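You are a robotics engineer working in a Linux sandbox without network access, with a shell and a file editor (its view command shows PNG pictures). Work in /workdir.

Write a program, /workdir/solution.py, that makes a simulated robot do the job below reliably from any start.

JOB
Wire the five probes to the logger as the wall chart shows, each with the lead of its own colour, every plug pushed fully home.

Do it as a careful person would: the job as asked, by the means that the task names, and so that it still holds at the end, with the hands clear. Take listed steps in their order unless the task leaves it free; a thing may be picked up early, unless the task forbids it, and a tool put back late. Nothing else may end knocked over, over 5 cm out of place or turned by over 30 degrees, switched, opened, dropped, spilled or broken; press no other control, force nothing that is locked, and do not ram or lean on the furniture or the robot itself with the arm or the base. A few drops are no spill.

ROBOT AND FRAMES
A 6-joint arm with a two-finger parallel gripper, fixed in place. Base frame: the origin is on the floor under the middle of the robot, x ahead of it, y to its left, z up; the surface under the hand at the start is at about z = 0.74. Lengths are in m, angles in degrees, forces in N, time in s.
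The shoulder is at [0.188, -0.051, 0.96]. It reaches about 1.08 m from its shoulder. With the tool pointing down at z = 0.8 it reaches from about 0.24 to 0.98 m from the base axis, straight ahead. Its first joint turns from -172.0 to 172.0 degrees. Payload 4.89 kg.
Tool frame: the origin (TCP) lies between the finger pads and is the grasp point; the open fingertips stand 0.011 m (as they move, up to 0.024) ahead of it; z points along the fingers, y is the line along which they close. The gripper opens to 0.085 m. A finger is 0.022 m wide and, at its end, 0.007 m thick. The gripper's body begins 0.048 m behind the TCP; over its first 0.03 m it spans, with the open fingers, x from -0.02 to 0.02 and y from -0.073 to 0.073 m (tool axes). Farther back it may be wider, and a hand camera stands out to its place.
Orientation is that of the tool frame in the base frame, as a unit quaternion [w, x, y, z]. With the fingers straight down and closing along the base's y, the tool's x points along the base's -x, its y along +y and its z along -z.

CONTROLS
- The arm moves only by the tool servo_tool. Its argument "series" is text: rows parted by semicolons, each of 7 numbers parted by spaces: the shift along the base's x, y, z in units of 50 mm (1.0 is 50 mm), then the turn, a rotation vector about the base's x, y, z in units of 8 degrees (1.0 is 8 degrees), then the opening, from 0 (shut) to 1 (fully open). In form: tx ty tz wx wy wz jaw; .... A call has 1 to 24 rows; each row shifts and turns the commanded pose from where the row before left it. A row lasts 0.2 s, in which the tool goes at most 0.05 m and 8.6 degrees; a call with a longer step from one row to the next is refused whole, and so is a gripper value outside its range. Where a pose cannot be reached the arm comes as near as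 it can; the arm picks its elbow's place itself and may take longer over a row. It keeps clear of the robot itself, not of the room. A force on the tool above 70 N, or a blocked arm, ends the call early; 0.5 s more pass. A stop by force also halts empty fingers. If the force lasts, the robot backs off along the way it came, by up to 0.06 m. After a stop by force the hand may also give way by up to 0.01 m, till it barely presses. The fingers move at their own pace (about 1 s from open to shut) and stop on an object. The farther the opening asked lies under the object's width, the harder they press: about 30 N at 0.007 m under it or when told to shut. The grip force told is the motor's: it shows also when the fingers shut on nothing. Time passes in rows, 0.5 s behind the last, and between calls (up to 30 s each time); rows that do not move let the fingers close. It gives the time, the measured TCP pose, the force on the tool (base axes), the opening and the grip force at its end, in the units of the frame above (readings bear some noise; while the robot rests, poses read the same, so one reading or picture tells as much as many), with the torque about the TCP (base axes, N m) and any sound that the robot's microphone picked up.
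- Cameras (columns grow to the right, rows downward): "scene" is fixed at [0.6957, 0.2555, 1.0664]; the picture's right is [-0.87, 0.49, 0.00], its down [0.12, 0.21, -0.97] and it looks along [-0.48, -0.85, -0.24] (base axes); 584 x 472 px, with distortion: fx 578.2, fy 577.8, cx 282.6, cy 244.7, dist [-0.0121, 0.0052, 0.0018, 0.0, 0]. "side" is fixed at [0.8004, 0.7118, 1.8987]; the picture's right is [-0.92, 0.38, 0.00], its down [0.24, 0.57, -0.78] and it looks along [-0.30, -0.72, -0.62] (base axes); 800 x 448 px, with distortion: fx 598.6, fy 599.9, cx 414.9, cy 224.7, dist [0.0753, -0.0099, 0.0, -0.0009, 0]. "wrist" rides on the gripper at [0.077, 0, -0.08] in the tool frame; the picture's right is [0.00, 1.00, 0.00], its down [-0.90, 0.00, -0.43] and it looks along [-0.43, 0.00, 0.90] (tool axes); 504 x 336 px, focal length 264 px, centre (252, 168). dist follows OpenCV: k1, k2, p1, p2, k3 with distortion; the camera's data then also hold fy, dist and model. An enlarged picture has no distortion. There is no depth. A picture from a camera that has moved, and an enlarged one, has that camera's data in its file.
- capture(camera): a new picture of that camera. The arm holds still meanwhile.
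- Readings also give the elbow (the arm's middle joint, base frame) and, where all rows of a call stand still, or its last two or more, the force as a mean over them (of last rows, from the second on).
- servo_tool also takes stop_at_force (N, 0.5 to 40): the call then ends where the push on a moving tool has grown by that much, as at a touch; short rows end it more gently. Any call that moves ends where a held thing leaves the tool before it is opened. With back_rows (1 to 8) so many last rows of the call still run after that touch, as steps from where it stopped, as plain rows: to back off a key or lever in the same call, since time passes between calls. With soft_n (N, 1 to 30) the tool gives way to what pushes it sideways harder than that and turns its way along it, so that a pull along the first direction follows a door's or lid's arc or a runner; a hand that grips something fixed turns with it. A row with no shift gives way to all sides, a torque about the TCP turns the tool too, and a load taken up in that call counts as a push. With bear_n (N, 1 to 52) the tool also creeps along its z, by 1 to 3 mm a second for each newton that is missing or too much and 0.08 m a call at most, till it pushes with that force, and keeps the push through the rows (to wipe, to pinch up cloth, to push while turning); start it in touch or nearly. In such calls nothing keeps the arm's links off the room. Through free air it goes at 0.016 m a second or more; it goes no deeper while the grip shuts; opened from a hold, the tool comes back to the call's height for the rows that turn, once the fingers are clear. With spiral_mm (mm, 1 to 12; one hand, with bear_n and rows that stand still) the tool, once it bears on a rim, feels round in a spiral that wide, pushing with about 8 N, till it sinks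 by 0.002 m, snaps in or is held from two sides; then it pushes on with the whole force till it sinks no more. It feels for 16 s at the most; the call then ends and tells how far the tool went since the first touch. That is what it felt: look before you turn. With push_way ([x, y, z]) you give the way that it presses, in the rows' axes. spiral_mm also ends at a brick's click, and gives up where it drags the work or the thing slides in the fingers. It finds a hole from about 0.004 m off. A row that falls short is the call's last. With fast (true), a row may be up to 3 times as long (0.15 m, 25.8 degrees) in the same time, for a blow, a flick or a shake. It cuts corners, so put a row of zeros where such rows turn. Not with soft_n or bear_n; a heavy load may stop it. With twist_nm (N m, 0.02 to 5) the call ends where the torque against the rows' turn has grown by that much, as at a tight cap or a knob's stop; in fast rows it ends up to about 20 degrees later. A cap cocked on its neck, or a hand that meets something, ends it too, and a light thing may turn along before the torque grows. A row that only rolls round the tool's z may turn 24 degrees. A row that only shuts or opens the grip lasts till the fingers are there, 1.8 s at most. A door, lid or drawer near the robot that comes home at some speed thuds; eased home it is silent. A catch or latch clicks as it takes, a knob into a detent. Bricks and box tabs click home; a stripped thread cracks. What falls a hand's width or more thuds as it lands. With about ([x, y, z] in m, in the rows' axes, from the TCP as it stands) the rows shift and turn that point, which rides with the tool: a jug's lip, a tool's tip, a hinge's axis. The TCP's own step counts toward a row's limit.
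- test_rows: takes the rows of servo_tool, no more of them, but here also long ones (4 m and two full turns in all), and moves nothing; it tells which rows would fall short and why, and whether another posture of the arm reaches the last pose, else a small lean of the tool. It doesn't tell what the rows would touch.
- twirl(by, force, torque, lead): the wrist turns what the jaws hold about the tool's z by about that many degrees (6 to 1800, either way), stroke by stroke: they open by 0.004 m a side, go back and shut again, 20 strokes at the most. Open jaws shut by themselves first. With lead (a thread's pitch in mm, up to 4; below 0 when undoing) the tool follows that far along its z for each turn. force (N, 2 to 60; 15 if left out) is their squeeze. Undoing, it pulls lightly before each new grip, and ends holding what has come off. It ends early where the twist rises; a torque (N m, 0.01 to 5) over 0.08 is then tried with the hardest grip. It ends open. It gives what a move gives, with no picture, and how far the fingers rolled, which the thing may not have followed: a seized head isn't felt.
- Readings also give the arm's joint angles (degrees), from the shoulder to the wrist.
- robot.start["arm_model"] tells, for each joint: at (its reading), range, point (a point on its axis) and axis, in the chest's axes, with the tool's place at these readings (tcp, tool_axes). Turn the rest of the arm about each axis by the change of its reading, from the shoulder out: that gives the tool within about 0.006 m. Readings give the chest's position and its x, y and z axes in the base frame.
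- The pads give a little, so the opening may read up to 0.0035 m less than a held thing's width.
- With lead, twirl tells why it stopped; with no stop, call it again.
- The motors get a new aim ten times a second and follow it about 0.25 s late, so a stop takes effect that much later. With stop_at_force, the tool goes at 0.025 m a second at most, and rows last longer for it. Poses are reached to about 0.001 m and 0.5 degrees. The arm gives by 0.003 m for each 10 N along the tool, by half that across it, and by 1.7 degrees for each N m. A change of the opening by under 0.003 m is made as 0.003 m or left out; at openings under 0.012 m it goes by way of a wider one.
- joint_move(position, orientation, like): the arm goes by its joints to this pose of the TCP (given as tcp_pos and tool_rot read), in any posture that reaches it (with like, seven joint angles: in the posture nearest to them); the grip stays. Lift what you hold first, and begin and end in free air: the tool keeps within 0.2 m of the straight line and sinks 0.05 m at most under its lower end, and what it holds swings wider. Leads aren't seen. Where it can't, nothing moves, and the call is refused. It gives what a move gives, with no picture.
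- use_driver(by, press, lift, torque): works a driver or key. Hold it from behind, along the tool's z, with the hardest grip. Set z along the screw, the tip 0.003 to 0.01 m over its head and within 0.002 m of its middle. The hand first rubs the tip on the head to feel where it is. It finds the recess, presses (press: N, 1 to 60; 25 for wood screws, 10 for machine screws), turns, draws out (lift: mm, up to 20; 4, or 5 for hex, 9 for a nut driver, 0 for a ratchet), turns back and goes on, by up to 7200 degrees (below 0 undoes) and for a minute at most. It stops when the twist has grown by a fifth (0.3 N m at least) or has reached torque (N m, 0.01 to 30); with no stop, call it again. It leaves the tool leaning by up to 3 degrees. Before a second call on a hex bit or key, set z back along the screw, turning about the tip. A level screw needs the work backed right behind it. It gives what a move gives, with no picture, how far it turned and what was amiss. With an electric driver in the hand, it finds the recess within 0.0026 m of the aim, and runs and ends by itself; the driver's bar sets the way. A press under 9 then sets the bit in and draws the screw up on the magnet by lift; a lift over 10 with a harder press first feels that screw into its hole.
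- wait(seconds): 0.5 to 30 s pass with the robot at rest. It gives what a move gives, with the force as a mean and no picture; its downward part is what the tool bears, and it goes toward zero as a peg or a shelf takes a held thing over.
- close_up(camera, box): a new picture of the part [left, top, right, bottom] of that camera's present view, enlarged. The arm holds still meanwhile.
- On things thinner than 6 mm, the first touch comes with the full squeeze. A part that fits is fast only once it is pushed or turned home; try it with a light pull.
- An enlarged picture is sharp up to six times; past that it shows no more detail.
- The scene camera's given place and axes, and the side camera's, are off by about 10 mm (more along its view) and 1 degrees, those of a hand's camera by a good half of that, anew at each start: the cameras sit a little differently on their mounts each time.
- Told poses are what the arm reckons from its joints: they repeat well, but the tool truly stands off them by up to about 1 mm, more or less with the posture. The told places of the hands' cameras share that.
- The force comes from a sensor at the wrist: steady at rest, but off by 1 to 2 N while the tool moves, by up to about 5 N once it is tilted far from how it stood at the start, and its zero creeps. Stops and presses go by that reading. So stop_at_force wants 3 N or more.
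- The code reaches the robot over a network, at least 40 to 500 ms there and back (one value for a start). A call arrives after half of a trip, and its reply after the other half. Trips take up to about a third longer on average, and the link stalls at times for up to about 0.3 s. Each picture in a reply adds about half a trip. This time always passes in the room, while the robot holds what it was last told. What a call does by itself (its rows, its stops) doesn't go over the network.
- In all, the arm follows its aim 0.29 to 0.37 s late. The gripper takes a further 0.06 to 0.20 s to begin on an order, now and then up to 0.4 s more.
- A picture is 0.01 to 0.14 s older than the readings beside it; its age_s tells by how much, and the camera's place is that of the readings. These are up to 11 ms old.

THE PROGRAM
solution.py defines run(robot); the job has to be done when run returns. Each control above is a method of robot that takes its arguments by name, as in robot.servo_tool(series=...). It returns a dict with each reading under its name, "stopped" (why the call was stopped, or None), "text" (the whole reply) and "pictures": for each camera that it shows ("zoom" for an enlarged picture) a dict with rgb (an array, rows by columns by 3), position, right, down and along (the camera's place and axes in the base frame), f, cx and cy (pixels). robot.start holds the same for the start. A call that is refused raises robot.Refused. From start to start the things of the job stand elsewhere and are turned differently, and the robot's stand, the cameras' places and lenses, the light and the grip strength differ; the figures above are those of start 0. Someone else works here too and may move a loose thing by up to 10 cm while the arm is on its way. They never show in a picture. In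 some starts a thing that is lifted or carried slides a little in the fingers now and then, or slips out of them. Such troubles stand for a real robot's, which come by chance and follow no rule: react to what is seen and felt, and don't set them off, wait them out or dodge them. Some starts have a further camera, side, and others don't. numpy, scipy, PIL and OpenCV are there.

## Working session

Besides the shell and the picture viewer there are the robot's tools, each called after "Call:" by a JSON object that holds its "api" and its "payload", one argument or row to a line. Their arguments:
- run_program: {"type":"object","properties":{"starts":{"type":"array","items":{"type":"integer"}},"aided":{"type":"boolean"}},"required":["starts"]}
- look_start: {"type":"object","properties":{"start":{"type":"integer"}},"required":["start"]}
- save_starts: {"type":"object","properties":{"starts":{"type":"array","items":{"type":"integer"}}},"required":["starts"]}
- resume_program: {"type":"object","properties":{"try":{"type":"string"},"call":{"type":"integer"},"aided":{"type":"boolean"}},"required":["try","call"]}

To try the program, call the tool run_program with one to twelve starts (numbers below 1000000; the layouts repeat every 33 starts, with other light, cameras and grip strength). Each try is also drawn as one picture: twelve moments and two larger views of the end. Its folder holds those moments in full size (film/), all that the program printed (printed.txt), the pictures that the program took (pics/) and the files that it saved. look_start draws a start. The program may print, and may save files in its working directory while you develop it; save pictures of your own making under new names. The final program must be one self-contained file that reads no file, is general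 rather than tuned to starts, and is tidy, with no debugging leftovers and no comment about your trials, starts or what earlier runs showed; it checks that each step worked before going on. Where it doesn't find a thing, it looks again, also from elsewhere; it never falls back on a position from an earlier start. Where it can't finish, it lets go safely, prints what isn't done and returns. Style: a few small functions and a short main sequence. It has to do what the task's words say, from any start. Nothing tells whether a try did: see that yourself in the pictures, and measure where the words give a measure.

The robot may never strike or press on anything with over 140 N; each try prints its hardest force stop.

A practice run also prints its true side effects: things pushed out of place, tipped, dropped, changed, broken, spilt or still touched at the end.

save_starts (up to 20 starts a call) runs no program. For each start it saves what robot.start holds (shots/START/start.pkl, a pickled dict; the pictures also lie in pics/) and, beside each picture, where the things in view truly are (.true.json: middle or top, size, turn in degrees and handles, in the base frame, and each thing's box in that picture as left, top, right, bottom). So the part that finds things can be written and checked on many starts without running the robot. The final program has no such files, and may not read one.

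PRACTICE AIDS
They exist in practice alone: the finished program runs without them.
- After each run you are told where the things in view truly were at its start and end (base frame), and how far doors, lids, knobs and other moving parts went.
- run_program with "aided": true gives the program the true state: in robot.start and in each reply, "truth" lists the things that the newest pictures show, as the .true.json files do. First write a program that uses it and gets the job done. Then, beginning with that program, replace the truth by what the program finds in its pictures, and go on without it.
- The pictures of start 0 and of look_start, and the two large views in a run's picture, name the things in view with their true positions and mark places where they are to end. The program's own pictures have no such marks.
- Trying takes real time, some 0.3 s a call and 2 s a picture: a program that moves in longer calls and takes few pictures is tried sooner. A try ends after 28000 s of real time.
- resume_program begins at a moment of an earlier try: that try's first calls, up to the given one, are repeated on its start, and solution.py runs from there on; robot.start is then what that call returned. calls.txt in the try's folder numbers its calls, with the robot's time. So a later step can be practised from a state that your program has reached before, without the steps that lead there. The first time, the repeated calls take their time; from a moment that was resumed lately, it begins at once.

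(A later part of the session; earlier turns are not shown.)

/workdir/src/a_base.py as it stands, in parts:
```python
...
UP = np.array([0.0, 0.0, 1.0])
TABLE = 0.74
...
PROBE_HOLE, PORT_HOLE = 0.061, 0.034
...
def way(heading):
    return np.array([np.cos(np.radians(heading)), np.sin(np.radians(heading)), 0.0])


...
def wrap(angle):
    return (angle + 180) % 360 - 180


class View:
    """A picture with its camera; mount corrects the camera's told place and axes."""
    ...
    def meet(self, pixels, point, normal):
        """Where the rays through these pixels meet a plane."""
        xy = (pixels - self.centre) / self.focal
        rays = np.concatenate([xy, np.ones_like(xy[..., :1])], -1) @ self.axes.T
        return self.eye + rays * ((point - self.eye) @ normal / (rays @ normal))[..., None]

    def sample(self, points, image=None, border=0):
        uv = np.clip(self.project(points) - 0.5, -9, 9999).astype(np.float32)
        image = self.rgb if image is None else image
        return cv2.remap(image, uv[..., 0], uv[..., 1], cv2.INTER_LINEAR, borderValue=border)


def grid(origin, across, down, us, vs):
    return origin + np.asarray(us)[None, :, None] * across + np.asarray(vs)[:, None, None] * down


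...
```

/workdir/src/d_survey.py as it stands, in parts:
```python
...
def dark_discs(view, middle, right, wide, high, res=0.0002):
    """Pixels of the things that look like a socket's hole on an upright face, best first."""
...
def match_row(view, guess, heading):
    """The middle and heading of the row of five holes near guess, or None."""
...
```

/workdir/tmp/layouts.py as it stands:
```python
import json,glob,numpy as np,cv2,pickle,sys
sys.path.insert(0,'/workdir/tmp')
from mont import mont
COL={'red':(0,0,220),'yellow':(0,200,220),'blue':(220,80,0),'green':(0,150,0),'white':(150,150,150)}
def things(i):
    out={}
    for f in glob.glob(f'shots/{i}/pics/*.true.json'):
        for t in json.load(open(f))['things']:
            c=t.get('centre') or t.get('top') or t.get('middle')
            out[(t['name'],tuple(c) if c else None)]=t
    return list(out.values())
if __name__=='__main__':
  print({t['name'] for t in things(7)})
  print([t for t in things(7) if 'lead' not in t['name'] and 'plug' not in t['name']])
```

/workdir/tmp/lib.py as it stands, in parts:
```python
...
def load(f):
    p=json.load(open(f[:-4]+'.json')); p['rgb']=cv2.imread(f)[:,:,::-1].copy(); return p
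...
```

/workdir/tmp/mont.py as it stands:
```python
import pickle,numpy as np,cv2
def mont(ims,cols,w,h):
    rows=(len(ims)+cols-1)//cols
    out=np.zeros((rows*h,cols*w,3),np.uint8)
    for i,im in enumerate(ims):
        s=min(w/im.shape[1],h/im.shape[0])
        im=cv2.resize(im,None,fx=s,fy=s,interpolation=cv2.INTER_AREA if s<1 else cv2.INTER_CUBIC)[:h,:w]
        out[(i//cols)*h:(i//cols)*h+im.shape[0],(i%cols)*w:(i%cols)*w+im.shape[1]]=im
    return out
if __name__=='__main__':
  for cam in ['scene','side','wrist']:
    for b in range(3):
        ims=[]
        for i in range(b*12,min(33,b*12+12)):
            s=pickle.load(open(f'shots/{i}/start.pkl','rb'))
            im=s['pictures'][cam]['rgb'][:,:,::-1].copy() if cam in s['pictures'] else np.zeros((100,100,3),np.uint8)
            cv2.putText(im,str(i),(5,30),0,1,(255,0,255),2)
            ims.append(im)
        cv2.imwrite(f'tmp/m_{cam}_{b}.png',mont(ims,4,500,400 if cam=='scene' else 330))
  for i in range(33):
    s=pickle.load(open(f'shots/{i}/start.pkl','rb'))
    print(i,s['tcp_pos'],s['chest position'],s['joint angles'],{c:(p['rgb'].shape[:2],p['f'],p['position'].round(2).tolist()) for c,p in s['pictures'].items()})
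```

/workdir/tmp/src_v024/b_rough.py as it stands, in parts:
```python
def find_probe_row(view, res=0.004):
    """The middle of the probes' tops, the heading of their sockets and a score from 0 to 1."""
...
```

View /workdir/start0/pics/000_scene.png

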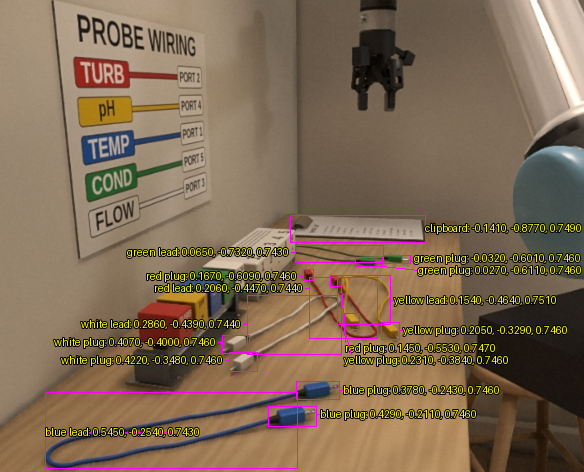

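```bash
cd /workdir; cat runs/028_start40/dbg.txt | cut -c1-220; ls shots | wc -l; ls tmp | head -100
```

```text
SCAN 35 ['r(0.401 -0.152 -71 s0.71)', 'r(0.432 -0.100 -70 s0.69)', 'y(0.123 -0.275 82 s0.77)', 'y(0.175 -0.243 81 s0.74)', 'b(-0.166 -0.169 -172 s0.76)', 'b(-0.121 -0.210 -172 s0.67)', 'g(0.568 -0.190 -154 s0.86)', 'g(0.
PICK None None
PICK None None
PICK w~(0.020 -0.068 85 s0.81) 10
  closer ['w~(0.022 -0.066 85 s0.79)']
  grip 51 0.0036 [ 0.6  2.3 10.4] 0.9
  set down [ 0.042  -0.1229  0.0245] [-0.102   0.0029  0.    ]
SCAN 83 ['r(0.401 -0.152 -71 s0.70)', 'r(0.432 -0.100 -71 s0.68)', 'y(0.123 -0.275 82 s0.79)', 'y(0.174 -0.243 81 s0.72)', 'b(-0.166 -0.170 -173 s0.75)', 'b(-0.121 -0.210 -171 s0.68)', 'g(0.568 -0.190 -154 s0.85)', 'g(0.
PICK w(-0.061 -0.145 105 s0.82) 0
  closer ['w(-0.062 -0.145 107 s0.98)']
  grip 98 0.0133 [-0.2  0.  -0.2] -0.1
  hoist [ 0.34 -0.24  0.58]
  spiral [-0.2188 12.5321  0.4578]  it sank and bears again, or is held from t None
   !move 163 stopped in row 17: the force on the tool changed by as much as was ask [-0.0172  0.0002 -0.0013] [-4.2 -1.6 -0.3]
  push True -10.3 [ 1.6079 -4.197  -0.3   ] -2.7
SCAN 175 ['r(0.432 -0.100 -71 s0.71)', 'r(0.401 -0.152 -72 s0.66)', 'y(0.123 -0.274 82 s0.77)', 'y(0.174 -0.245 87 s0.38 c0.12)', 'b(-0.166 -0.170 -172 s0.75)', 'b(-0.121 -0.210 -171 s0.66)', 'g(0.568 -0.190 -154 s0.86)'
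PICK w(0.298 -0.256 -92 s0.83 c0.01) 0
  closer ['w(0.297 -0.256 -91 s0.83 c0.03)']
  grip 191 0.0177 [ 0.1  0.  -0.2] -0.5
SCAN 204 ['r(0.432 -0.100 -72 s0.76)', 'r(0.401 -0.152 -73 s0.74)', 'y(0.172 -0.243 85 s0.76 c0.30)', 'b(-0.121 -0.210 -177 s0.85 c0.05)', 'b(-0.166 -0.170 -172 s0.76)', 'g(0.512 -0.166 -154 s0.87)', 'g(0.568 -0.190 -153
PICK w(0.296 -0.241 -107 s0.70) 0
  closer ['w(0.297 -0.241 -101 s0.97 c0.23)']
  grip 219 0.0128 [-0.7  0.   1. ] 0.1
  spiral [ 0.1241 11.1565  0.4194]  it sank and bears again, or is held from t None
   !move 247 stopped in row 17: the force on the tool changed by as much as was ask [-0.0174  0.0002 -0.0014] [-4.3 -1.7 -0.9]
  push True -11.0 [ 1.7081 -4.2968 -0.9   ] -4.0
SCAN 258 ['r(0.401 -0.152 -72 s0.71)', 'r(0.432 -0.100 -71 s0.71)', 'y(0.123 -0.275 83 s0.77)', 'y(0.184 -0.225 81 s0.66 c0.31)', 'b(-0.166 -0.170 -172 s0.75)', 'b(-0.121 -0.210 -171 s0.67)', 'g(0.568 -0.190 -154 s0.85)'
PICK y(0.123 -0.275 83 s0.77) 0
  closer ['y(0.121 -0.274 81 s0.94 c0.01)']
  grip 273 0.0133 [ 0.1  0.  -0.2] 0.8
  hoist [ 0.3  -0.22  0.58]
  spiral [-0.2748 11.6907  0.7602]  it sank and bears again, or is held from t None
   !move 334 stopped in row 17: the force on the tool changed by as much as was ask [-0.0171 -0.0005 -0.0016] [-4.  -0.6  2.3]
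  push True -10.2 [ 0.6076 -3.9989  2.3   ] -4.9
SCAN 346 ['r(0.431 -0.100 -71 s0.71)', 'r(0.401 -0.152 -71 s0.68)', 'y(0.269 -0.203 -57 s0.69 c0.37)', 'b(-0.166 -0.170 -172 s0.75)', 'b(-0.121 -0.210 -172 s0.67)', 'g(0.568 -0.189 -154 s0.88)', 'g(0.512 -0.165 -155 s0.8
PICK y(0.269 -0.203 -57 s0.69 c0.37) 0
  closer ['y(0.268 -0.202 -54 s0.73 c0.32)']
  grip 360 0.0184 [ 5.3  6.  13.5] 1.2
   !move 364 None [-0.003  -0.0019 -0.0073] [-0.1 -0.1 -0.2]
SCAN 373 ['r(0.402 -0.152 -75 s0.75)', 'r(0.432 -0.100 -73 s0.74)', 'y(0.268 -0.201 -54 s0.72 c0.44)', 'b(-0.121 -0.210 -178 s0.86 c0.06)', 'b(-0.166 -0.170 -171 s0.75)', 'g(0.568 -0.190 -154 s0.89)', 'g(0.512 -0.166 -15
PICK y(0.268 -0.201 -54 s0.72 c0.44) 0
  closer ['y(0.269 -0.203 -59 s0.70 c0.41)']
  grip 388 0.0177 [ 7.5  5.  13.2] 1.2
   !move 392 None [-0.0038 -0.0012 -0.0073] [-0.4 -0.1 -0.1]
SCAN 401 ['r(0.431 -0.100 -70 s0.69)', 'r(0.401 -0.152 -72 s0.65)', 'y(0.269 -0.201 -59 s0.62 c0.24)', 'b(-0.166 -0.169 -174 s0.77 c0.01)', 'b(-0.121 -0.209 -174 s0.66)', 'g(0.568 -0.189 -155 s0.81)', 'g(0.512 -0.165 -15
  grip 417 0.0133 [-0.6 -0.7  0. ] 0.5
  unplug True [ 0.  -0.2  0. ] pop
  hoist [ 0.29 -0.24  0.58]
  spiral [-0.1499 10.1853  0.4817]  it sank and bears again, or is held from t None
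   !move 483 stopped in row 18: the force on the tool changed by as much as was ask [-0.0157  0.     -0.0019] [-5.  -0.6  2.4]
  push True -10.4 [ 0.6095 -4.9989  2.4   ] -4.7
SCAN 494 ['r(0.401 -0.152 -73 s0.69)', 'r(0.432 -0.100 -70 s0.69)', 'y(0.264 -0.223 -78 s0.82 c0.11)', 'b(-0.166 -0.169 -172 s0.73)', 'b(-0.121 -0.210 -172 s0.69)', 'g(0.568 -0.190 -154 s0.86)', 'g(0.512 -0.166 -155 s0.7
PICK y(0.264 -0.223 -78 s0.82 c0.11) 0
  closer ['y(0.263 -0.223 -78 s0.86 c0.13)']
  grip 509 0.0128 [ 1.6 -0.4  3. ] 0.2
  spiral [-0.1321  9.6457 -0.6447]  it sank and bears again, or is held from t None
   !move 535 stopped in row 18: the force on the tool changed by as much as was ask [-0.0156 -0.0002 -0.0015] [-3.5  0.   2.3]
  push True -11.0 [ 0.0066 -3.5     2.3   ] -3.6
SCAN 546 ['r(0.432 -0.100 -71 s0.69)', 'r(0.401 -0.152 -73 s0.68)', 'b(-0.167 -0.170 -173 s0.76)', 'b(-0.121 -0.210 -171 s0.69)', 'g(0.568 -0.190 -154 s0.86)', 'g(0.512 -0.165 -155 s0.83)']
PICK b(-0.167 -0.170 -173 s0.76) 0
  closer ['b(-0.167 -0.171 -173 s0.92)']
  grip 561 0.0133 [-0.1 -0.8  0. ] 0.0
  hoist [ 0.34 -0.24  0.58]
  spiral [-0.066  12.0542  0.4803]  it sank and bears again, or is held from t None
   !move 628 stopped in row 18: the force on the tool changed by as much as was ask [-0.0174 -0.0002 -0.0017] [-3.6 -1.6 -0.3]
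  push True -10.6 [ 1.6068 -3.597  -0.3   ] -2.9
SCAN 639 ['r(0.432 -0.100 -70 s0.71)', 'r(0.401 -0.152 -72 s0.69)', 'b(0.299 -0.263 -102 s0.86)', 'g(0.568 -0.189 -154 s0.83)', 'g(0.512 -0.165 -154 s0.82)']
PICK b(0.299 -0.263 -102 s0.86) 0
  closer ['b(0.298 -0.263 -100 s0.95)']
  grip 652 0.0128 [-0.4 -0.2  0.2] -0.1
  spiral [-0.3138 11.3724  0.4433]  it sank and bears again, or is held from t None
   !move 679 stopped in row 18: the force on the tool changed by as much as was ask [-0.017  -0.0002 -0.0013] [-4.7 -1.8 -0.2]
  push True -10.9 [ 1.8089 -4.6966 -0.2   ] -2.7
SCAN 691 ['r(0.431 -0.100 -70 s0.70)', 'r(0.401 -0.152 -72 s0.68)', 'g(0.568 -0.190 -154 s0.86)', 'g(0.512 -0.165 -155 s0.82)']
PICK r(0.431 -0.100 -70 s0.70) 0
  closer ['r(0.432 -0.101 -72 s0.94)']
  grip 708 0.0133 [-0.3 -0.8  0.3] -0.1
  hoist [ 0.24 -0.24  0.58]
   !move 732 None [-0.0001 -0.0013 -0.009 ] [-0.5 -0.4 -1.4]
  spiral [-0.2957 10.5678  0.193 ]  it sank and bears again, or is held from t None
   !move 761 stopped in row 18: the force on the tool changed by as much as was ask [-0.0155 -0.0001 -0.0015] [-5.8 -2.2  2.8]
  push True -10.4 [ 2.211  -5.7958  2.8   ] -3.1
SCAN 772 ['r(0.207 -0.241 -98 s0.85 c0.12)', 'g(0.568 -0.190 -155 s0.85)', 'g(0.512 -0.165 -155 s0.81)']
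PICK r(0.207 -0.241 -98 s0.85 c0.12) 0
  closer ['r(0.207 -0.241 -96 s0.93 c0.13)']
  grip 786 0.0133 [-0.2 -0.9  1.1] 0.4
  spiral [-0.2227  9.9616  0.2968]  it sank and bears again, or is held from t None
   !move 812 stopped in row 18: the force on the tool changed by as much as was ask [-0.0159  0.0003 -0.0011] [-4.2 -0.4 -1. ]
  push True -11.0 [ 0.408  -4.1992 -1.    ] -3.4
SCAN 823 ['g(0.568 -0.190 -154 s0.87)', 'g(0.512 -0.166 -155 s0.82)']
PICK g(0.568 -0.190 -154 s0.87) 0
  closer ['g(0.567 -0.190 -155 s0.94)']
  grip 839 0.0133 [-0.2 -0.5  0. ] 0.6
  hoist [ 0.32 -0.24  0.58]
   !move 866 None [-0.0015 -0.0042 -0.0117] [-0.9 -0.3 -1.2]
  spiral [-0.1332 11.2822  0.5931]  it sank and bears again, or is held from t None
   !move 896 stopped in row 18: the force on the tool changed by as much as was ask [-0.0161 -0.0003 -0.0012] [-3.2 -2.  -0.3]
  push True -10.4 [ 2.0061 -3.1962 -0.3   ] -2.4
SCAN 908 ['g(0.271 -0.238 -89 s0.85)']
PICK g(0.271 -0.238 -89 s0.85) 0
  closer ['g(0.271 -0.238 -88 s0.94)']
  grip 920 0.0128 [-0.2 -0.3  0.3] -0.2
  spiral [-0.1662 11.2704  0.2939]  it sank and bears again, or is held from t None
   !move 947 stopped in row 18: the force on the tool changed by as much as was ask [-0.0168 -0.0001 -0.0016] [-3.1 -1.  -0.1]
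  push True -10.5 [ 1.0059 -3.0981 -0.1   ] -3.1
  out the red probe 0.2 1.18
  out the yellow probe 0.4 1.4
  out the blue probe 0.2 1.11
  out the green probe 0.0 0.88
  out the white probe 0.2 1.29
  out port 2 0.2 1.1
  out port 4 0.6 1.4
  out port 1 0.2 1.01
  out port 5 0.4 0.95
  out port 3 0.6 1.33
33
a.png
a0.png
b.png
c.png
crop.py
e1.py
e2.py
e3.py
exp_head.py
geo.py
hovers.py
last.sh
layouts.py
layouts2.py
lib.py
m.py
m_scene_0.png
m_scene_1.png
m_scene_2.png
m_side_0.png
m_side_1.png
m_side_2.png
m_wrist_0.png
m_wrist_1.png
m_wrist_2.png
main_push.py
main_survey.py
mkexp.py
mont.py
rep.sh
scanpics.py
show.py
show.sh
sol.py
src_v024
t1.py
t10.py
t11.py
t12.py
t13.py
t14.py
t15.py
t16.py
t2.py
t3.py
t4.py
t5.py
t6.py
t7.py
t8.py
t9.py
```

```bash
cd /workdir; cat tmp/lib.py; cat tmp/scanpics.py; cat tmp/hovers.py; cat tmp/m.py; cat tmp/mkexp.py; cat tmp/show.py; head -c 1500 runs/028_start40/calls.txt; ls runs/028_start40 runs/028_start40/film
```

```text
import sys,json,glob,pickle,os,cv2,numpy as np
sys.path.insert(0,'/workdir/tmp')
from mont import mont
np.set_printoptions(precision=4,suppress=True,linewidth=220)
src=''.join(open(f).read() for f in sorted(glob.glob('/workdir/src/*.py')))
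exec(src)
def dbg(*a): pass
def load(f):
    p=json.load(open(f[:-4]+'.json')); p['rgb']=cv2.imread(f)[:,:,::-1].copy(); return p
def bench_of(d):
    b=pickle.load(open(d+'/bench.pkl','rb')); return Bench(b['probes'],b['ports']),b['mount']
def pics(d,kind): return sorted(glob.glob(f'{d}/pics/*_{kind}.png'))
def save(ims,cols,name='a',w=None,h=None):
    cv2.imwrite(f'/workdir/tmp/{name}.png',mont([np.ascontiguousarray(i[:,:,::-1]) for i in ims],cols,w or ims[0].shape[1],h or ims[0].shape[0]))
SURV=[d for d in sorted(glob.glob('/workdir/runs/01[25]_*')) if os.path.exists(d+'/bench.pkl')]
# scanpics.py run stop cycles... : scan pictures (rectified) nearest a stop
from lib import *
d='/workdir/runs/'+sys.argv[1]; b,m=bench_of(d)
fs=[f for f in pics(d,'wrist') if abs(json.load(open(f[:-4]+".json"))["position"][2]-1.134)<0.006]
ims=[]
for a in sys.argv[2:]:
    k,st=a.split(':') if ':' in a else (a,1)
    g=sorted(fs[3*int(k):3*int(k)+3],key=lambda f:b.local(np.array(json.load(open(f[:-4]+'.json'))['position']))[0])
    im=np.ascontiguousarray(load(g[int(st)])['rgb'][::-1,::-1]); im=np.clip(im*(130/np.median(im.max(2))),0,255).astype(np.uint8)
    cv2.putText(im,a,(3,330),0,0.5,(255,0,255),1); ims.append(im)
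save(ims,3)
# hovers.py run k... : k-th low wrist pictures (hover looks)
from lib import *
d='/workdir/runs/'+sys.argv[1]; b,m=bench_of(d)
fs=[]; cyc=-1; n=0
for f in pics(d,'wrist')[1:]:
    z=json.load(open(f[:-4]+'.json'))['position'][2]
    if abs(z-1.134)<0.006: n+=1; cyc=(n-1)//3
    elif z<0.98 and cyc>=0: fs.append((cyc,f))
ims=[]
for c,f in fs:
    if len(sys.argv)<=2 or str(c) in sys.argv[2:]:
        im=load(f)['rgb']; im=np.ascontiguousarray(np.clip(im*(130/np.median(im.max(2))),0,255).astype(np.uint8)[20:260,92:412])
        im=cv2.resize(im,None,fx=1.5,fy=1.5,interpolation=cv2.INTER_CUBIC)
        cv2.putText(im,str(c),(3,14),0,0.6,(255,0,255),2); ims.append(im)
save(ims,4)
import sys,cv2,glob
sys.path.insert(0,'/workdir/tmp')
from mont import mont
# usage: m.py out cols w h files...
out,cols,w,h=sys.argv[1],int(sys.argv[2]),int(sys.argv[3]),int(sys.argv[4])
ims=[]
for f in sys.argv[5:]:
    im=cv2.imread(f)
    cv2.putText(im,f.split('/')[-1][:-4],(3,14),0,0.5,(255,0,255),1)
    ims.append(im)
cv2.imwrite(out,mont(ims,cols,w,h))
import sys,pickle,glob,re,numpy as np
run,main=sys.argv[1],sys.argv[2]
b=pickle.load(open(f'/workdir/runs/{run}/bench.pkl','rb'))
start=int(run.split('start')[1])
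s0=pickle.load(open(f'/workdir/shots/{start%33}/start.pkl','rb'))
src=''.join(open(f).read() for f in sorted(glob.glob('/workdir/src/*.py')))+open('/workdir/dev_dbg.py').read()
tl=lambda d:{k:np.asarray(v).tolist() for k,v in d.items()}
src+=f"""
BENCH={tl(b)!r}
def resume(robot):
    robot.start.setdefault('arm_model',{tl(s0['arm_model'])!r})
    arm = Arm(robot)
    arm.mount = np.array(BENCH['mount'])
    return arm, Bench(np.array(BENCH['probes']), np.array(BENCH['ports']))
"""+open(main).read()
open('/workdir/solution.py','w').write(src)
import sys,re
d=sys.argv[1]; a=int(sys.argv[2]) if len(sys.argv)>2 else 0; b=int(sys.argv[3]) if len(sys.argv)>3 else 999
cyc=[]; outs=[]
for l in open(d+'/dbg.txt'):
    l=re.sub(r'\s+',' ',l.strip()).replace("'","").replace('[ ','[').replace(' ]',']').replace('stopped in row ','r')
    l=re.sub(r': the force on the tool changed by as much as was as\w*','F',l).replace('it sank and bears again, or is held from t','sank')
    l=re.sub(r'(\d\.\d)\d+(?=[ \]])',r'\1',l) if l.startswith(('push','spiral')) else re.sub(r'(\d\.\d\d\d)\d+(?=[ \]])',r'\1',l) if l.startswith(('!move','set','hoist')) else l
    if l.startswith('out'): outs.append(l); continue
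    if l.startswith('push') and cyc[-1][-1].startswith('!move'): cyc[-1].pop()
    if l.startswith('SCAN') or not cyc: cyc.append([])
    cyc[-1].append(l)
n=0; oks=[]
for i,c in enumerate(cyc):
    if not a<=i<=b: continue
    ok=any(l.startswith("push True") for l in c) and not any(l.startswith(("unplug","set",'!move','push False')) for l in c)
    if ok and len(sys.argv)<=2: oks.append(f"{i}:"+[l[5] for l in c if l.startswith('PICK')][0])
    else: print(i,' | '.join(c if len(sys.argv)>2 else [c[0].split('[')[0]]+c[1:]))
print('OK',*oks)
vals=[(float(l.split()[-2]),float(l.split()[-1]),l) for l in outs]
if vals: print('outs',len(vals),min(v[0] for v in vals),max(v[0] for v in vals),min(v[1] for v in vals),[v[2] for v in vals if abs(v[0])>1.2 or v[1]<0.6])
print(open(d+'/printed.txt').read()[-300:].strip())
1 1.9 s servo_tool
2 5.0 s servo_tool
3 5.1 s capture
4 6.8 s servo_tool
5 6.9 s close_up
6 8.8 s servo_tool
7 9.0 s close_up
8 10.8 s servo_tool
9 10.9 s close_up
10 12.7 s servo_tool
11 12.8 s close_up
12 16.2 s servo_tool
13 16.4 s close_up
14 19.1 s servo_tool
15 19.2 s close_up
16 21.0 s servo_tool
17 21.1 s close_up
18 22.9 s servo_tool
19 23.0 s close_up
20 26.2 s servo_tool
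21 26.3 s close_up
22 26.6 s close_up
23 26.8 s close_up
24 27.0 s close_up
25 27.1 s close_up
26 29.8 s servo_tool
27 29.9 s capture
28 32.5 s servo_tool
29 32.6 s capture
30 35.2 s servo_tool
31 35.3 s capture
32 36.8 s test_rows
33 36.9 s test_rows
34 40.0 s servo_tool
35 40.2 s capture
36 40.4 s test_rows
37 40.5 s test_rows
38 41.6 s servo_tool
39 46.2 s servo_tool
40 47.5 s servo_tool
41 48.5 s servo_tool
42 49.4 s servo_tool
43 50.9 s servo_tool
44 51.2 s test_rows
45 51.3 s test_rows
46 58.4 s servo_tool
47 61.5 s servo_tool
48 67.7 s servo_tool
49 69.8 s servo_tool
50 70.9 s servo_tool
51 72.5 s servo_tool
52 73.8 s servo_tool
53 77.0 s servo_tool
54 77.0 s capture
55 79.5 s servo_tool
56 79.6 s capture
57 83.0 s servo_tool
58 83.1 s capture
59 84.4 s test_rows
60 84.5 s test_rows
61 88.2 s servo_tool
62 88.3 s capture
63 88.6 s test_rows
64 88.7 s test_rows
65 89.7 s servo_tool
66 94.0 s servo_tool
67 95.3 s servo_tool
68 96.3 s servo_tool
69 97.2 s servo_tool
70 98.5 s servo_tool
71 98.7 s test_rows
72 98.8 s test_rows
73 98.9 s test_rows
74 99.0 s test_rows
75 99.1 s test_rows
76 104.8 runs/028_start40:
bench.pkl
calls.txt
dbg.txt
film
film.png
pics
printed.txt
solution.py

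runs/028_start40/film:
00_0s.png
01_35s.png
02_58s.png
03_99s.png
04_163s.png
05_210s.png
06_298s.png
07_374s.png
08_520s.png
09_732s.png
10_815s.png
11_957s.png
```

View /workdir/runs/028_start40/film.png

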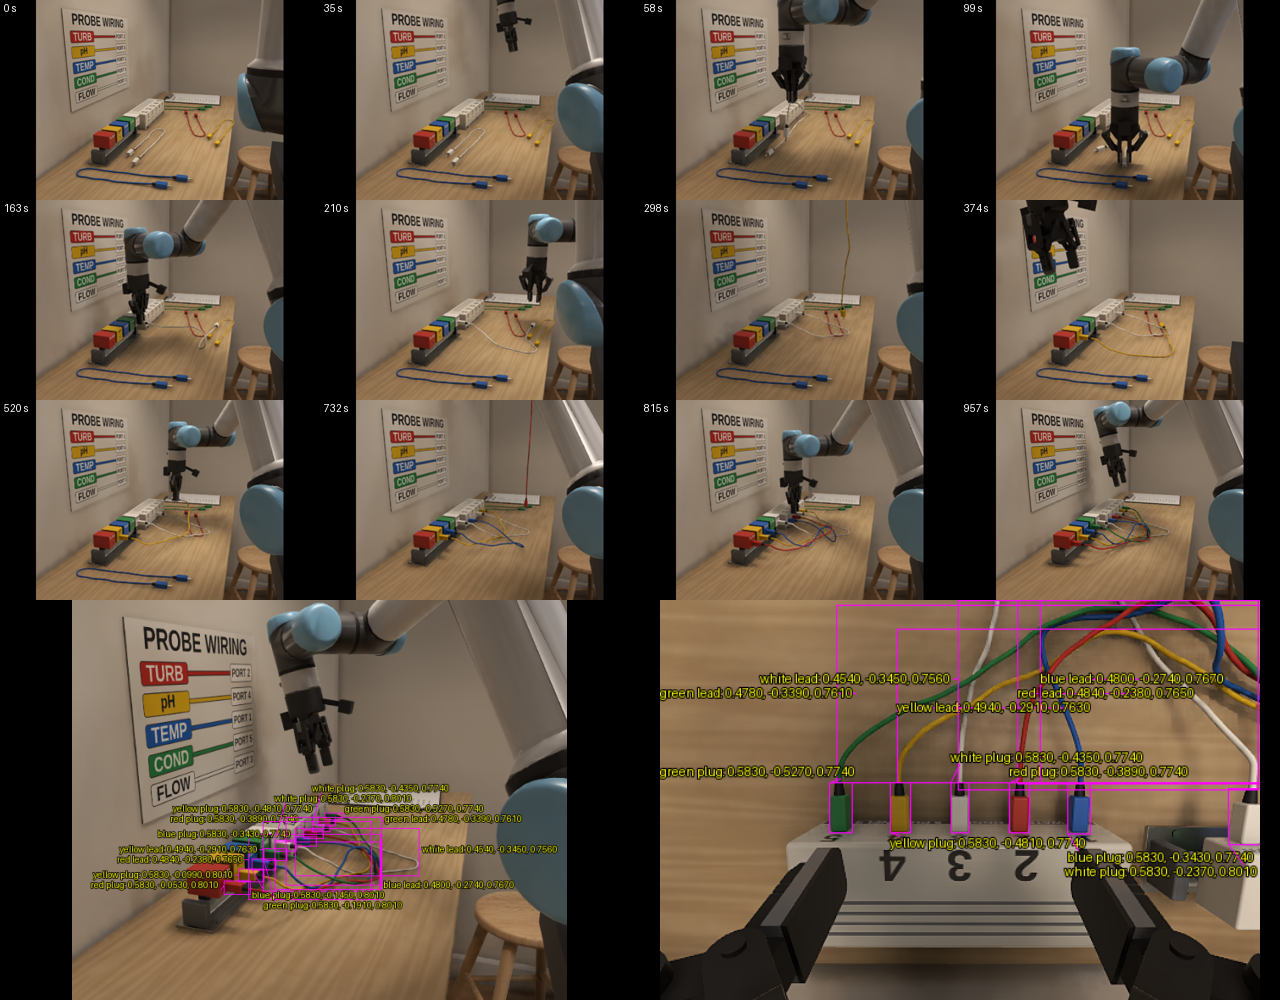

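```bash
cd /workdir; cat tmp/layouts2.py; ls shots/0 shots/0/pics; python3 -c "
import json;d=json.load(open('shots/0/pics/'+[f for f in __import__('os').listdir('shots/0/pics') if 'side.true' in f][0]));print(json.dumps(d)[:2500])"
```

```text
from lib import *
from layouts import things, COL
ims=[]
for i in range(33):
    s=pickle.load(open(f'shots/{i}/start.pkl','rb'))
    g=max((find_probe_row(View(p)) for p in s['pictures'].values()),key=lambda g:g[2])
    im=np.full((250,480,3),255,np.uint8)
    if g[0] is not None:
        o=g[0]-0.025*way(g[1]); R=np.array([way(g[1]-90),way(g[1])])
        px=lambda t,n:(int((t+0.38)*440),int((0.16-n)*440))
        P=lambda p:px(*(R@(np.array(p)-o)))
        cv2.rectangle(im,px(-.125,0),px(.125,.06),(0,0,0));cv2.rectangle(im,px(.172,0),px(.408,.08),(0,0,0));cv2.rectangle(im,px(-.33,-.31),px(.9,.14),(200,200,200))
        for t in things(i):
            c=COL.get(t['name'].split()[0])
            if 'plug' in t['name']: cv2.circle(im,P(t['centre']),5,c,-1)
            elif 'lead' in t['name']: cv2.polylines(im,[np.int32([P(q) for q in t['corners']])],True,c,2)
    cv2.putText(im,f'{i} {g[2]:.2f}',(5,20),0,.6,(255,0,255),2)
    ims.append(im)
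cv2.imwrite('tmp/a.png',mont(ims,5,384,200))
shots/0:
pics
start.pkl

shots/0/pics:
000_scene.json
000_scene.png
000_scene.true.json
000_side.json
000_side.png
000_side.true.json
000_wrist.json
000_wrist.png
000_wrist.true.json
{"time_s": 0.0, "things": [{"name": "red lead", "centre": [0.206, -0.447, 0.744], "corners": [[0.175, -0.587, 0.746], [0.175, -0.587, 0.746], [0.252, -0.349, 0.742], [0.227, -0.338, 0.742]], "top_z": 0.748, "box": [436, 228, 460, 288]}, {"name": "red plug", "centre": [0.167, -0.609, 0.746], "size": [0.013, 0.013, 0.052], "yaw": 84.0, "tilt": 90, "foot_top_z": [0.74, 0.753], "box": [434, 218, 438, 228]}, {"name": "red plug", "centre": [0.145, -0.553, 0.747], "size": [0.013, 0.013, 0.052], "yaw": 70.0, "tilt": 88, "foot_top_z": [0.74, 0.754], "box": [448, 227, 453, 237]}, {"name": "yellow lead", "centre": [0.154, -0.464, 0.751], "corners": [[0.086, -0.504, 0.749], [0.125, -0.548, 0.746], [0.224, -0.407, 0.746], [0.198, -0.352, 0.746]], "top_z": 0.788, "box": [446, 229, 478, 277]}, {"name": "yellow plug", "centre": [0.205, -0.329, 0.746], "size": [0.013, 0.013, 0.052], "yaw": -56.0, "tilt": 90, "foot_top_z": [0.74, 0.753], "box": [463, 277, 469, 291]}, {"name": "yellow plug", "centre": [0.231, -0.384, 0.746], "size": [0.013, 0.013, 0.052], "yaw": -39.0, "tilt": 90, "foot_top_z": [0.74, 0.753], "box": [446, 268, 451, 282]}, {"name": "blue lead", "centre": [0.545, -0.254, 0.743], "corners": [[0.402, -0.247, 0.746], [0.651, -0.284, 0.742], [0.654, -0.256, 0.742], [0.402, -0.247, 0.746]], "top_z": 0.746, "box": [309, 326, 410, 358]}, {"name": "blue plug", "centre": [0.378, -0.243, 0.746], "size": [0.013, 0.013, 0.052], "yaw": 171.0, "tilt": 90, "foot_top_z": [0.74, 0.753], "box": [410, 321, 430, 330]}, {"name": "blue plug", "centre": [0.429, -0.211, 0.746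], "size": [0.013, 0.013, 0.052], "yaw": 143.0, "tilt": 90, "foot_top_z": [0.74, 0.753], "box": [395, 336, 417, 344]}, {"name": "green lead", "centre": [0.065, -0.732, 0.743], "corners": [[0.098, -0.83, 0.742], [0.126, -0.816, 0.742], [0.042, -0.63, 0.746], [-0.017, -0.62, 0.746]], "top_z": 0.746, "box": [421, 182, 486, 211]}, {"name": "green plug", "centre": [-0.032, -0.601, 0.746], "size": [0.013, 0.013, 0.052], "yaw": 139.0, "tilt": 90, "foot_top_z": [0.74, 0.753], "box": [486, 206, 502, 213]}, {"name": "green plug", "centre": [0.027, -0.611, 0.746], "size": [0.013, 0.013, 0.052], "yaw": 109.0, "tilt": 90, "foot_top_z": [0.74, 0.753], "box": [468, 208, 484, 216]}, {"name": "white lead", "centre": [0.286, -0.439, 0.744], "corners": [[0.203, -0.504, 0.742], [0.401, -0.359, 0.746], [0.401, -0.359, 0.746], [0.189, -0.476, 0.744]], "top_z": 0.747, "box": [394, 247, 449, 297]}, {"name": "white plug", "centre": [0.42
```

```bash
cd /workdir; PYTHONPATH=tmp python3 tmp/layouts2.py; cp tmp/a.png tmp/layouts.png
```

```text
Traceback (most recent call last):
  File "/workdir/tmp/layouts2.py", line 1, in <module>
    from lib import *
  File "/workdir/tmp/lib.py", line 1, in <module>
    import sys,json,glob,pickle,os,cv2,numpy as np
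ModuleNotFoundError: No module named 'cv2'
```

View /workdir/tmp/layouts.png

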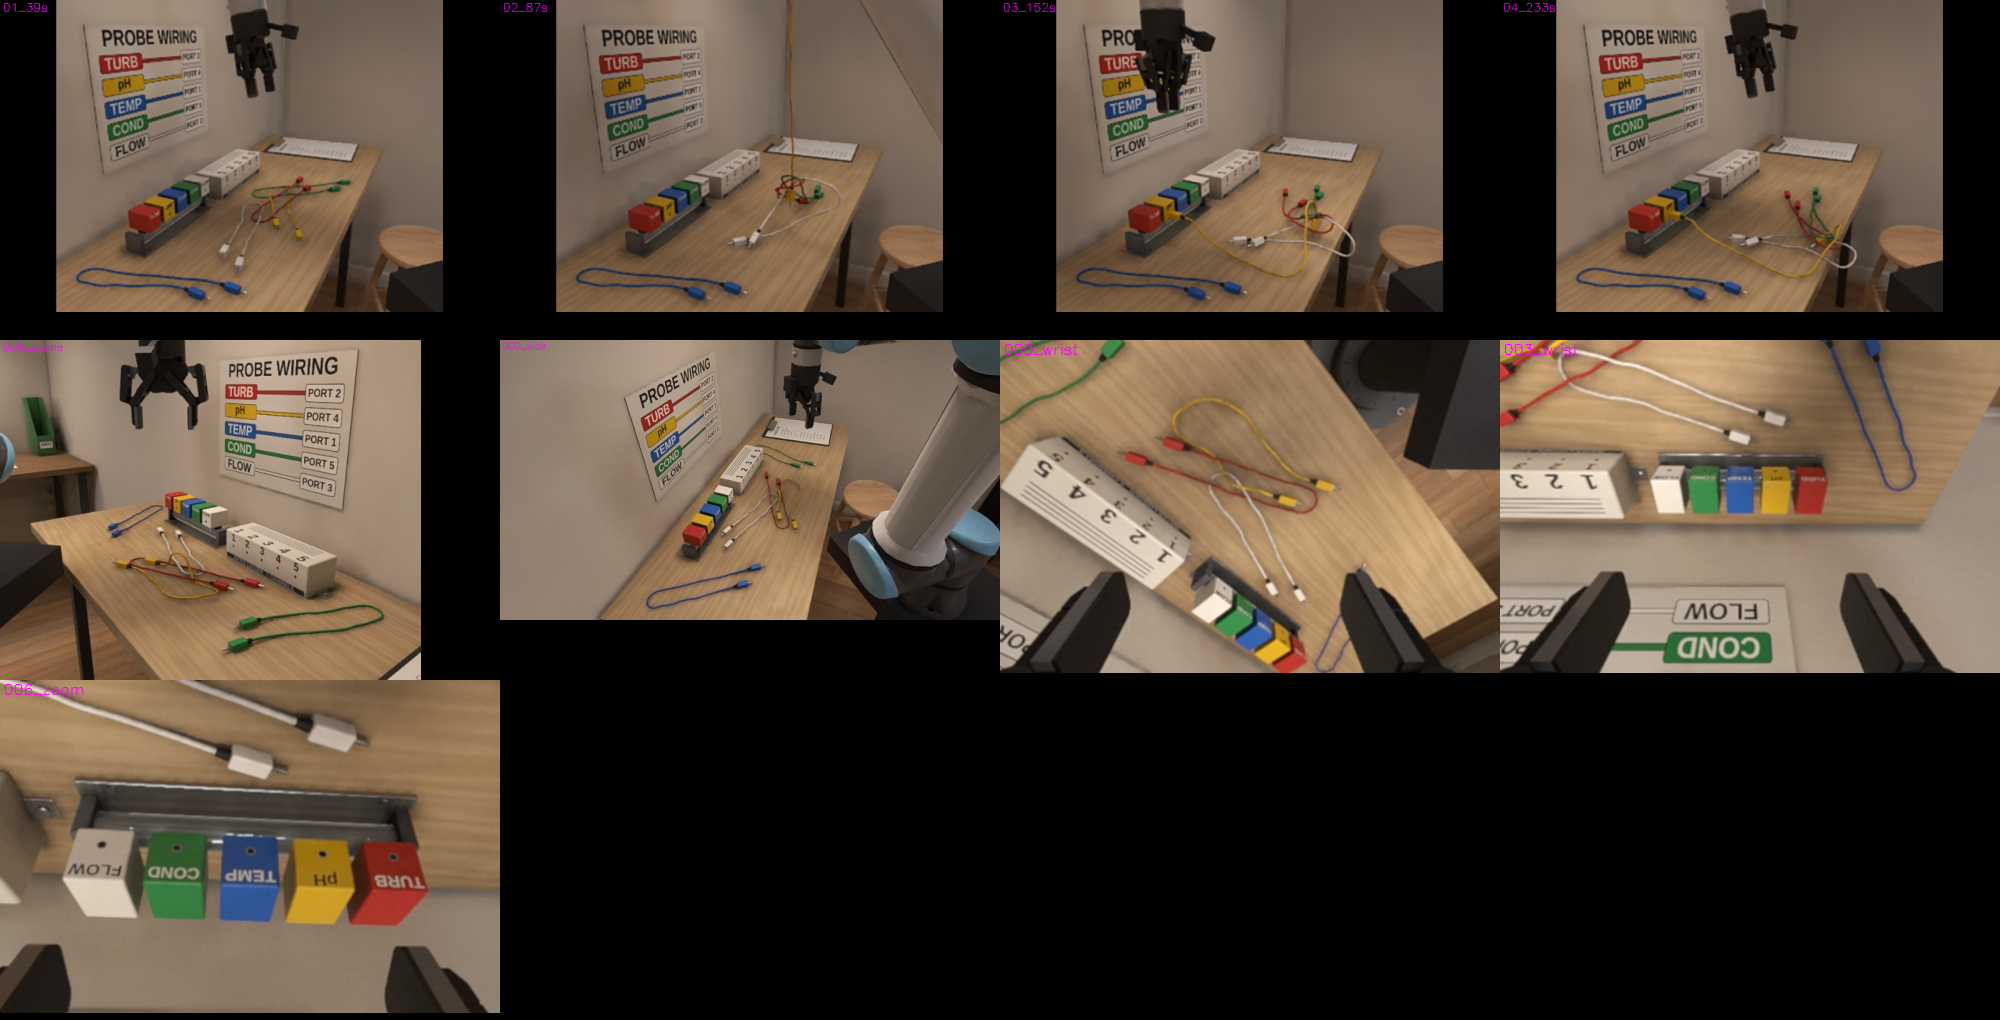

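```bash
cd /workdir; echo $PYTHONPATH; python3 tmp/layouts2.py; cp tmp/a.png tmp/layouts.png
cat > tmp/t17.py <<'E'
from lib import *
d='/workdir/runs/028_start33'
v0=View(load(d+'/pics/003_wrist.png')); m,h,s=find_probe_row(v0); print(m,h,s)
guess=m*[1,1,0]-0.025*way(h)+UP*(TABLE+PROBE_HOLE)
v=View(load(d+'/pics/006_zoom.png'))
px=dark_discs(v,guess,way(h-90),0.19,0.035,0.0004); print(px, v.meet(px,guess,UP), guess)
print(match_row(v,guess,wrap(h)))
res=0.0004
face=grid(guess,way(h-90),-UP,np.arange(-.19,.19,res),np.arange(-.035,.035,res))
im=v.sample(face); cv2.imwrite('/workdir/tmp/b.png',im[:,:,::-1])
half=round(0.0044/res)
disc=(np.hypot(*np.mgrid[-half:half+1,-half:half+1])*res>0.0022).astype(np.float32)
match=cv2.matchTemplate(im.max(2).astype(np.float32),disc,cv2.TM_CCOEFF_NORMED)
pk=np.argwhere((match==ndimage.maximum_filter(match,half))&(match>0.5))
print([(tuple(p),round(float(match[tuple(p)]),2)) for p in pk])
E
cd tmp; python3 t17.py
```

```text
[ 0.4384 -0.4404  0.825 ] 318 0.94316566
[[178.329  169.1474]
 [252.5375 172.4023]
 [396.4543 178.5211]
 [325.2467 175.5058]
 [102.6622 166.0639]] [[ 0.3885 -0.4601  0.801 ]
 [ 0.4239 -0.4262  0.801 ]
 [ 0.4947 -0.3582  0.801 ]
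 [ 0.4593 -0.3922  0.801 ]
 [ 0.3533 -0.4941  0.801 ]] [ 0.4199 -0.4236  0.801 ]
None
[((np.int64(12), np.int64(471)), 0.53), ((np.int64(14), np.int64(360)), 0.53), ((np.int64(28), np.int64(672)), 0.5), ((np.int64(32), np.int64(108)), 0.55), ((np.int64(57), np.int64(230)), 0.9), ((np.int64(63), np.int64(344)), 0.89), ((np.int64(67), np.int64(72)), 0.57), ((np.int64(67), np.int64(96)), 0.52), ((np.int64(69), np.int64(462)), 0.91), ((np.int64(70), np.int64(125)), 0.51), ((np.int64(74), np.int64(169)), 0.51), ((np.int64(75), np.int64(584)), 0.91), ((np.int64(80), np.int64(709)), 0.86), ((np.int64(87), np.int64(644)), 0.59), ((np.int64(98), np.int64(211)), 0.54), ((np.int64(124), np.int64(49)), 0.53), ((np.int64(125), np.int64(66)), 0.51), ((np.int64(126), np.int64(75)), 0.51), ((np.int64(126), np.int64(736)), 0.52), ((np.int64(129), np.int64(95)), 0.53), ((np.int64(130), np.int64(109)), 0.53)]
```

View /workdir/tmp/layouts.png

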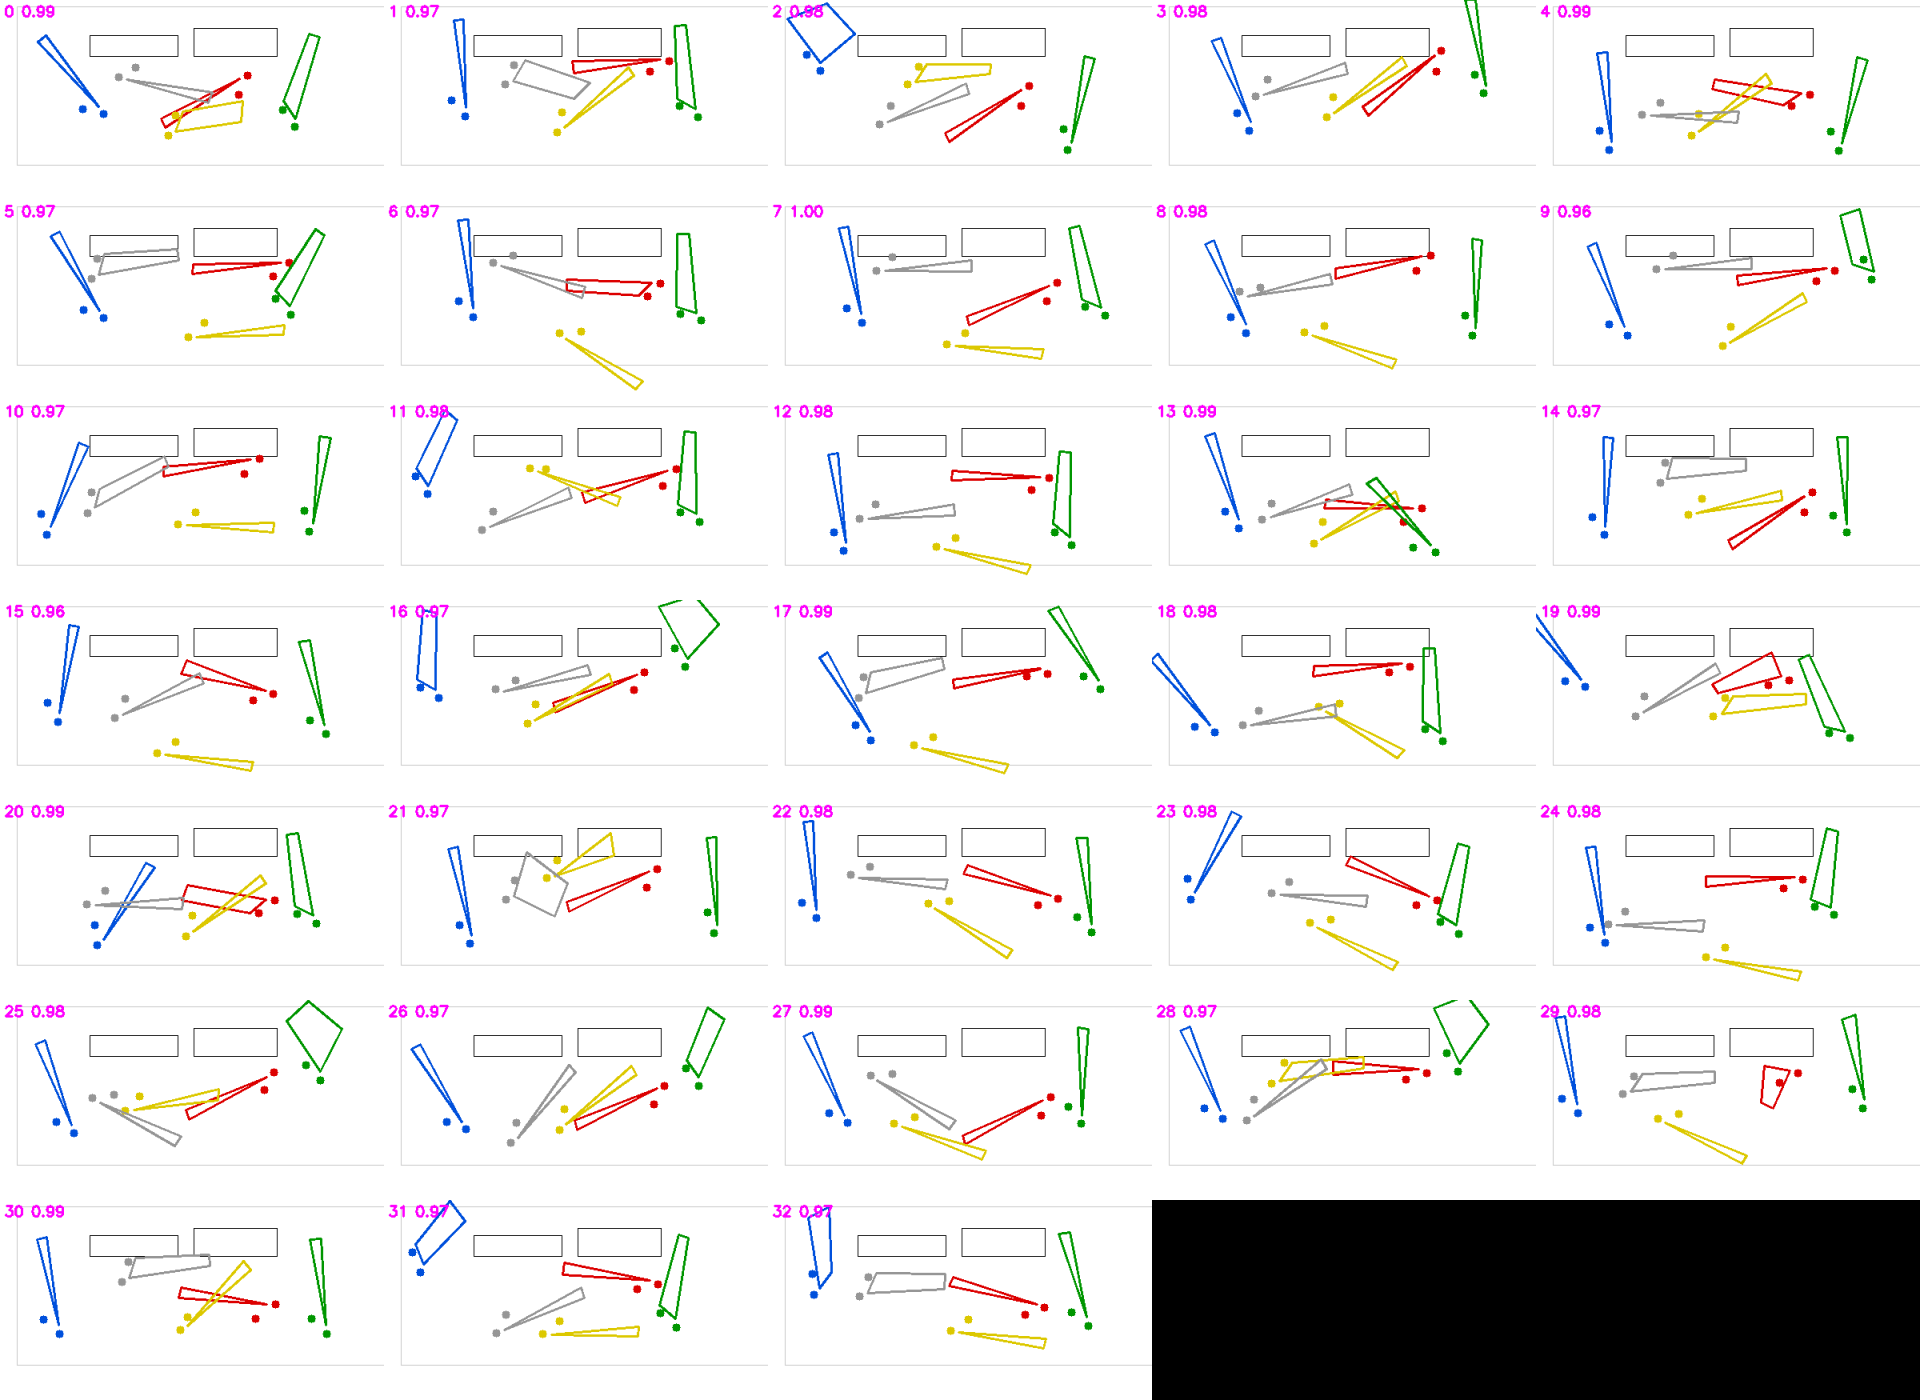

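```bash
cd /workdir; ls runs | tr '\n' ' '; echo; for d in runs/015_start4 runs/012_start4; do ls $d/pics; done; cat runs/015_start4/printed.txt | head -20
```

```text
002_start1 004_start13 005_start13 006_start13 007_start13 008_start13 009_start21 009_start30 009_start7 010_start21 010_start30 011_start21 011_start30 012_start18 012_start2 012_start21 012_start30 013_start30 014_start30 015_start0 015_start1 015_start10 015_start14 015_start3 015_start30 015_start4 015_start5 015_start6 015_start7 015_start8 015_start9 016_start30 017_start18 017_start30 018_start0 018_start13 018_start21 018_start7 019_start13 020_start7 021_start7 022_start7 023_start13 024_start0 024_start21 024_start5 024_start7 025_start0 026_start0 027_start0 027_start21 028_start33 028_start40 028_start46 
000_scene.json
000_scene.png
000_side.json
000_side.png
000_wrist.json
000_wrist.png
004_wrist.json
004_wrist.png
006_zoom.json
006_zoom.png
008_zoom.json
008_zoom.png
011_zoom.json
011_zoom.png
013_zoom.json
013_zoom.png
016_zoom.json
016_zoom.png
018_zoom.json
018_zoom.png
020_zoom.json
020_zoom.png
023_zoom.json
023_zoom.png
026_zoom.json
026_zoom.png
028_wrist.json
028_wrist.png
031_wrist.json
031_wrist.png
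033_wrist.json
033_wrist.png
[ 0.2899 -0.0008  0.0338] -44.849097451041615 [-0.0054 -0.0065 -0.0035 -0.0063  0.0014  0.0027]ls: cannot access 'runs/012_start4/pics': No such file or directory
```

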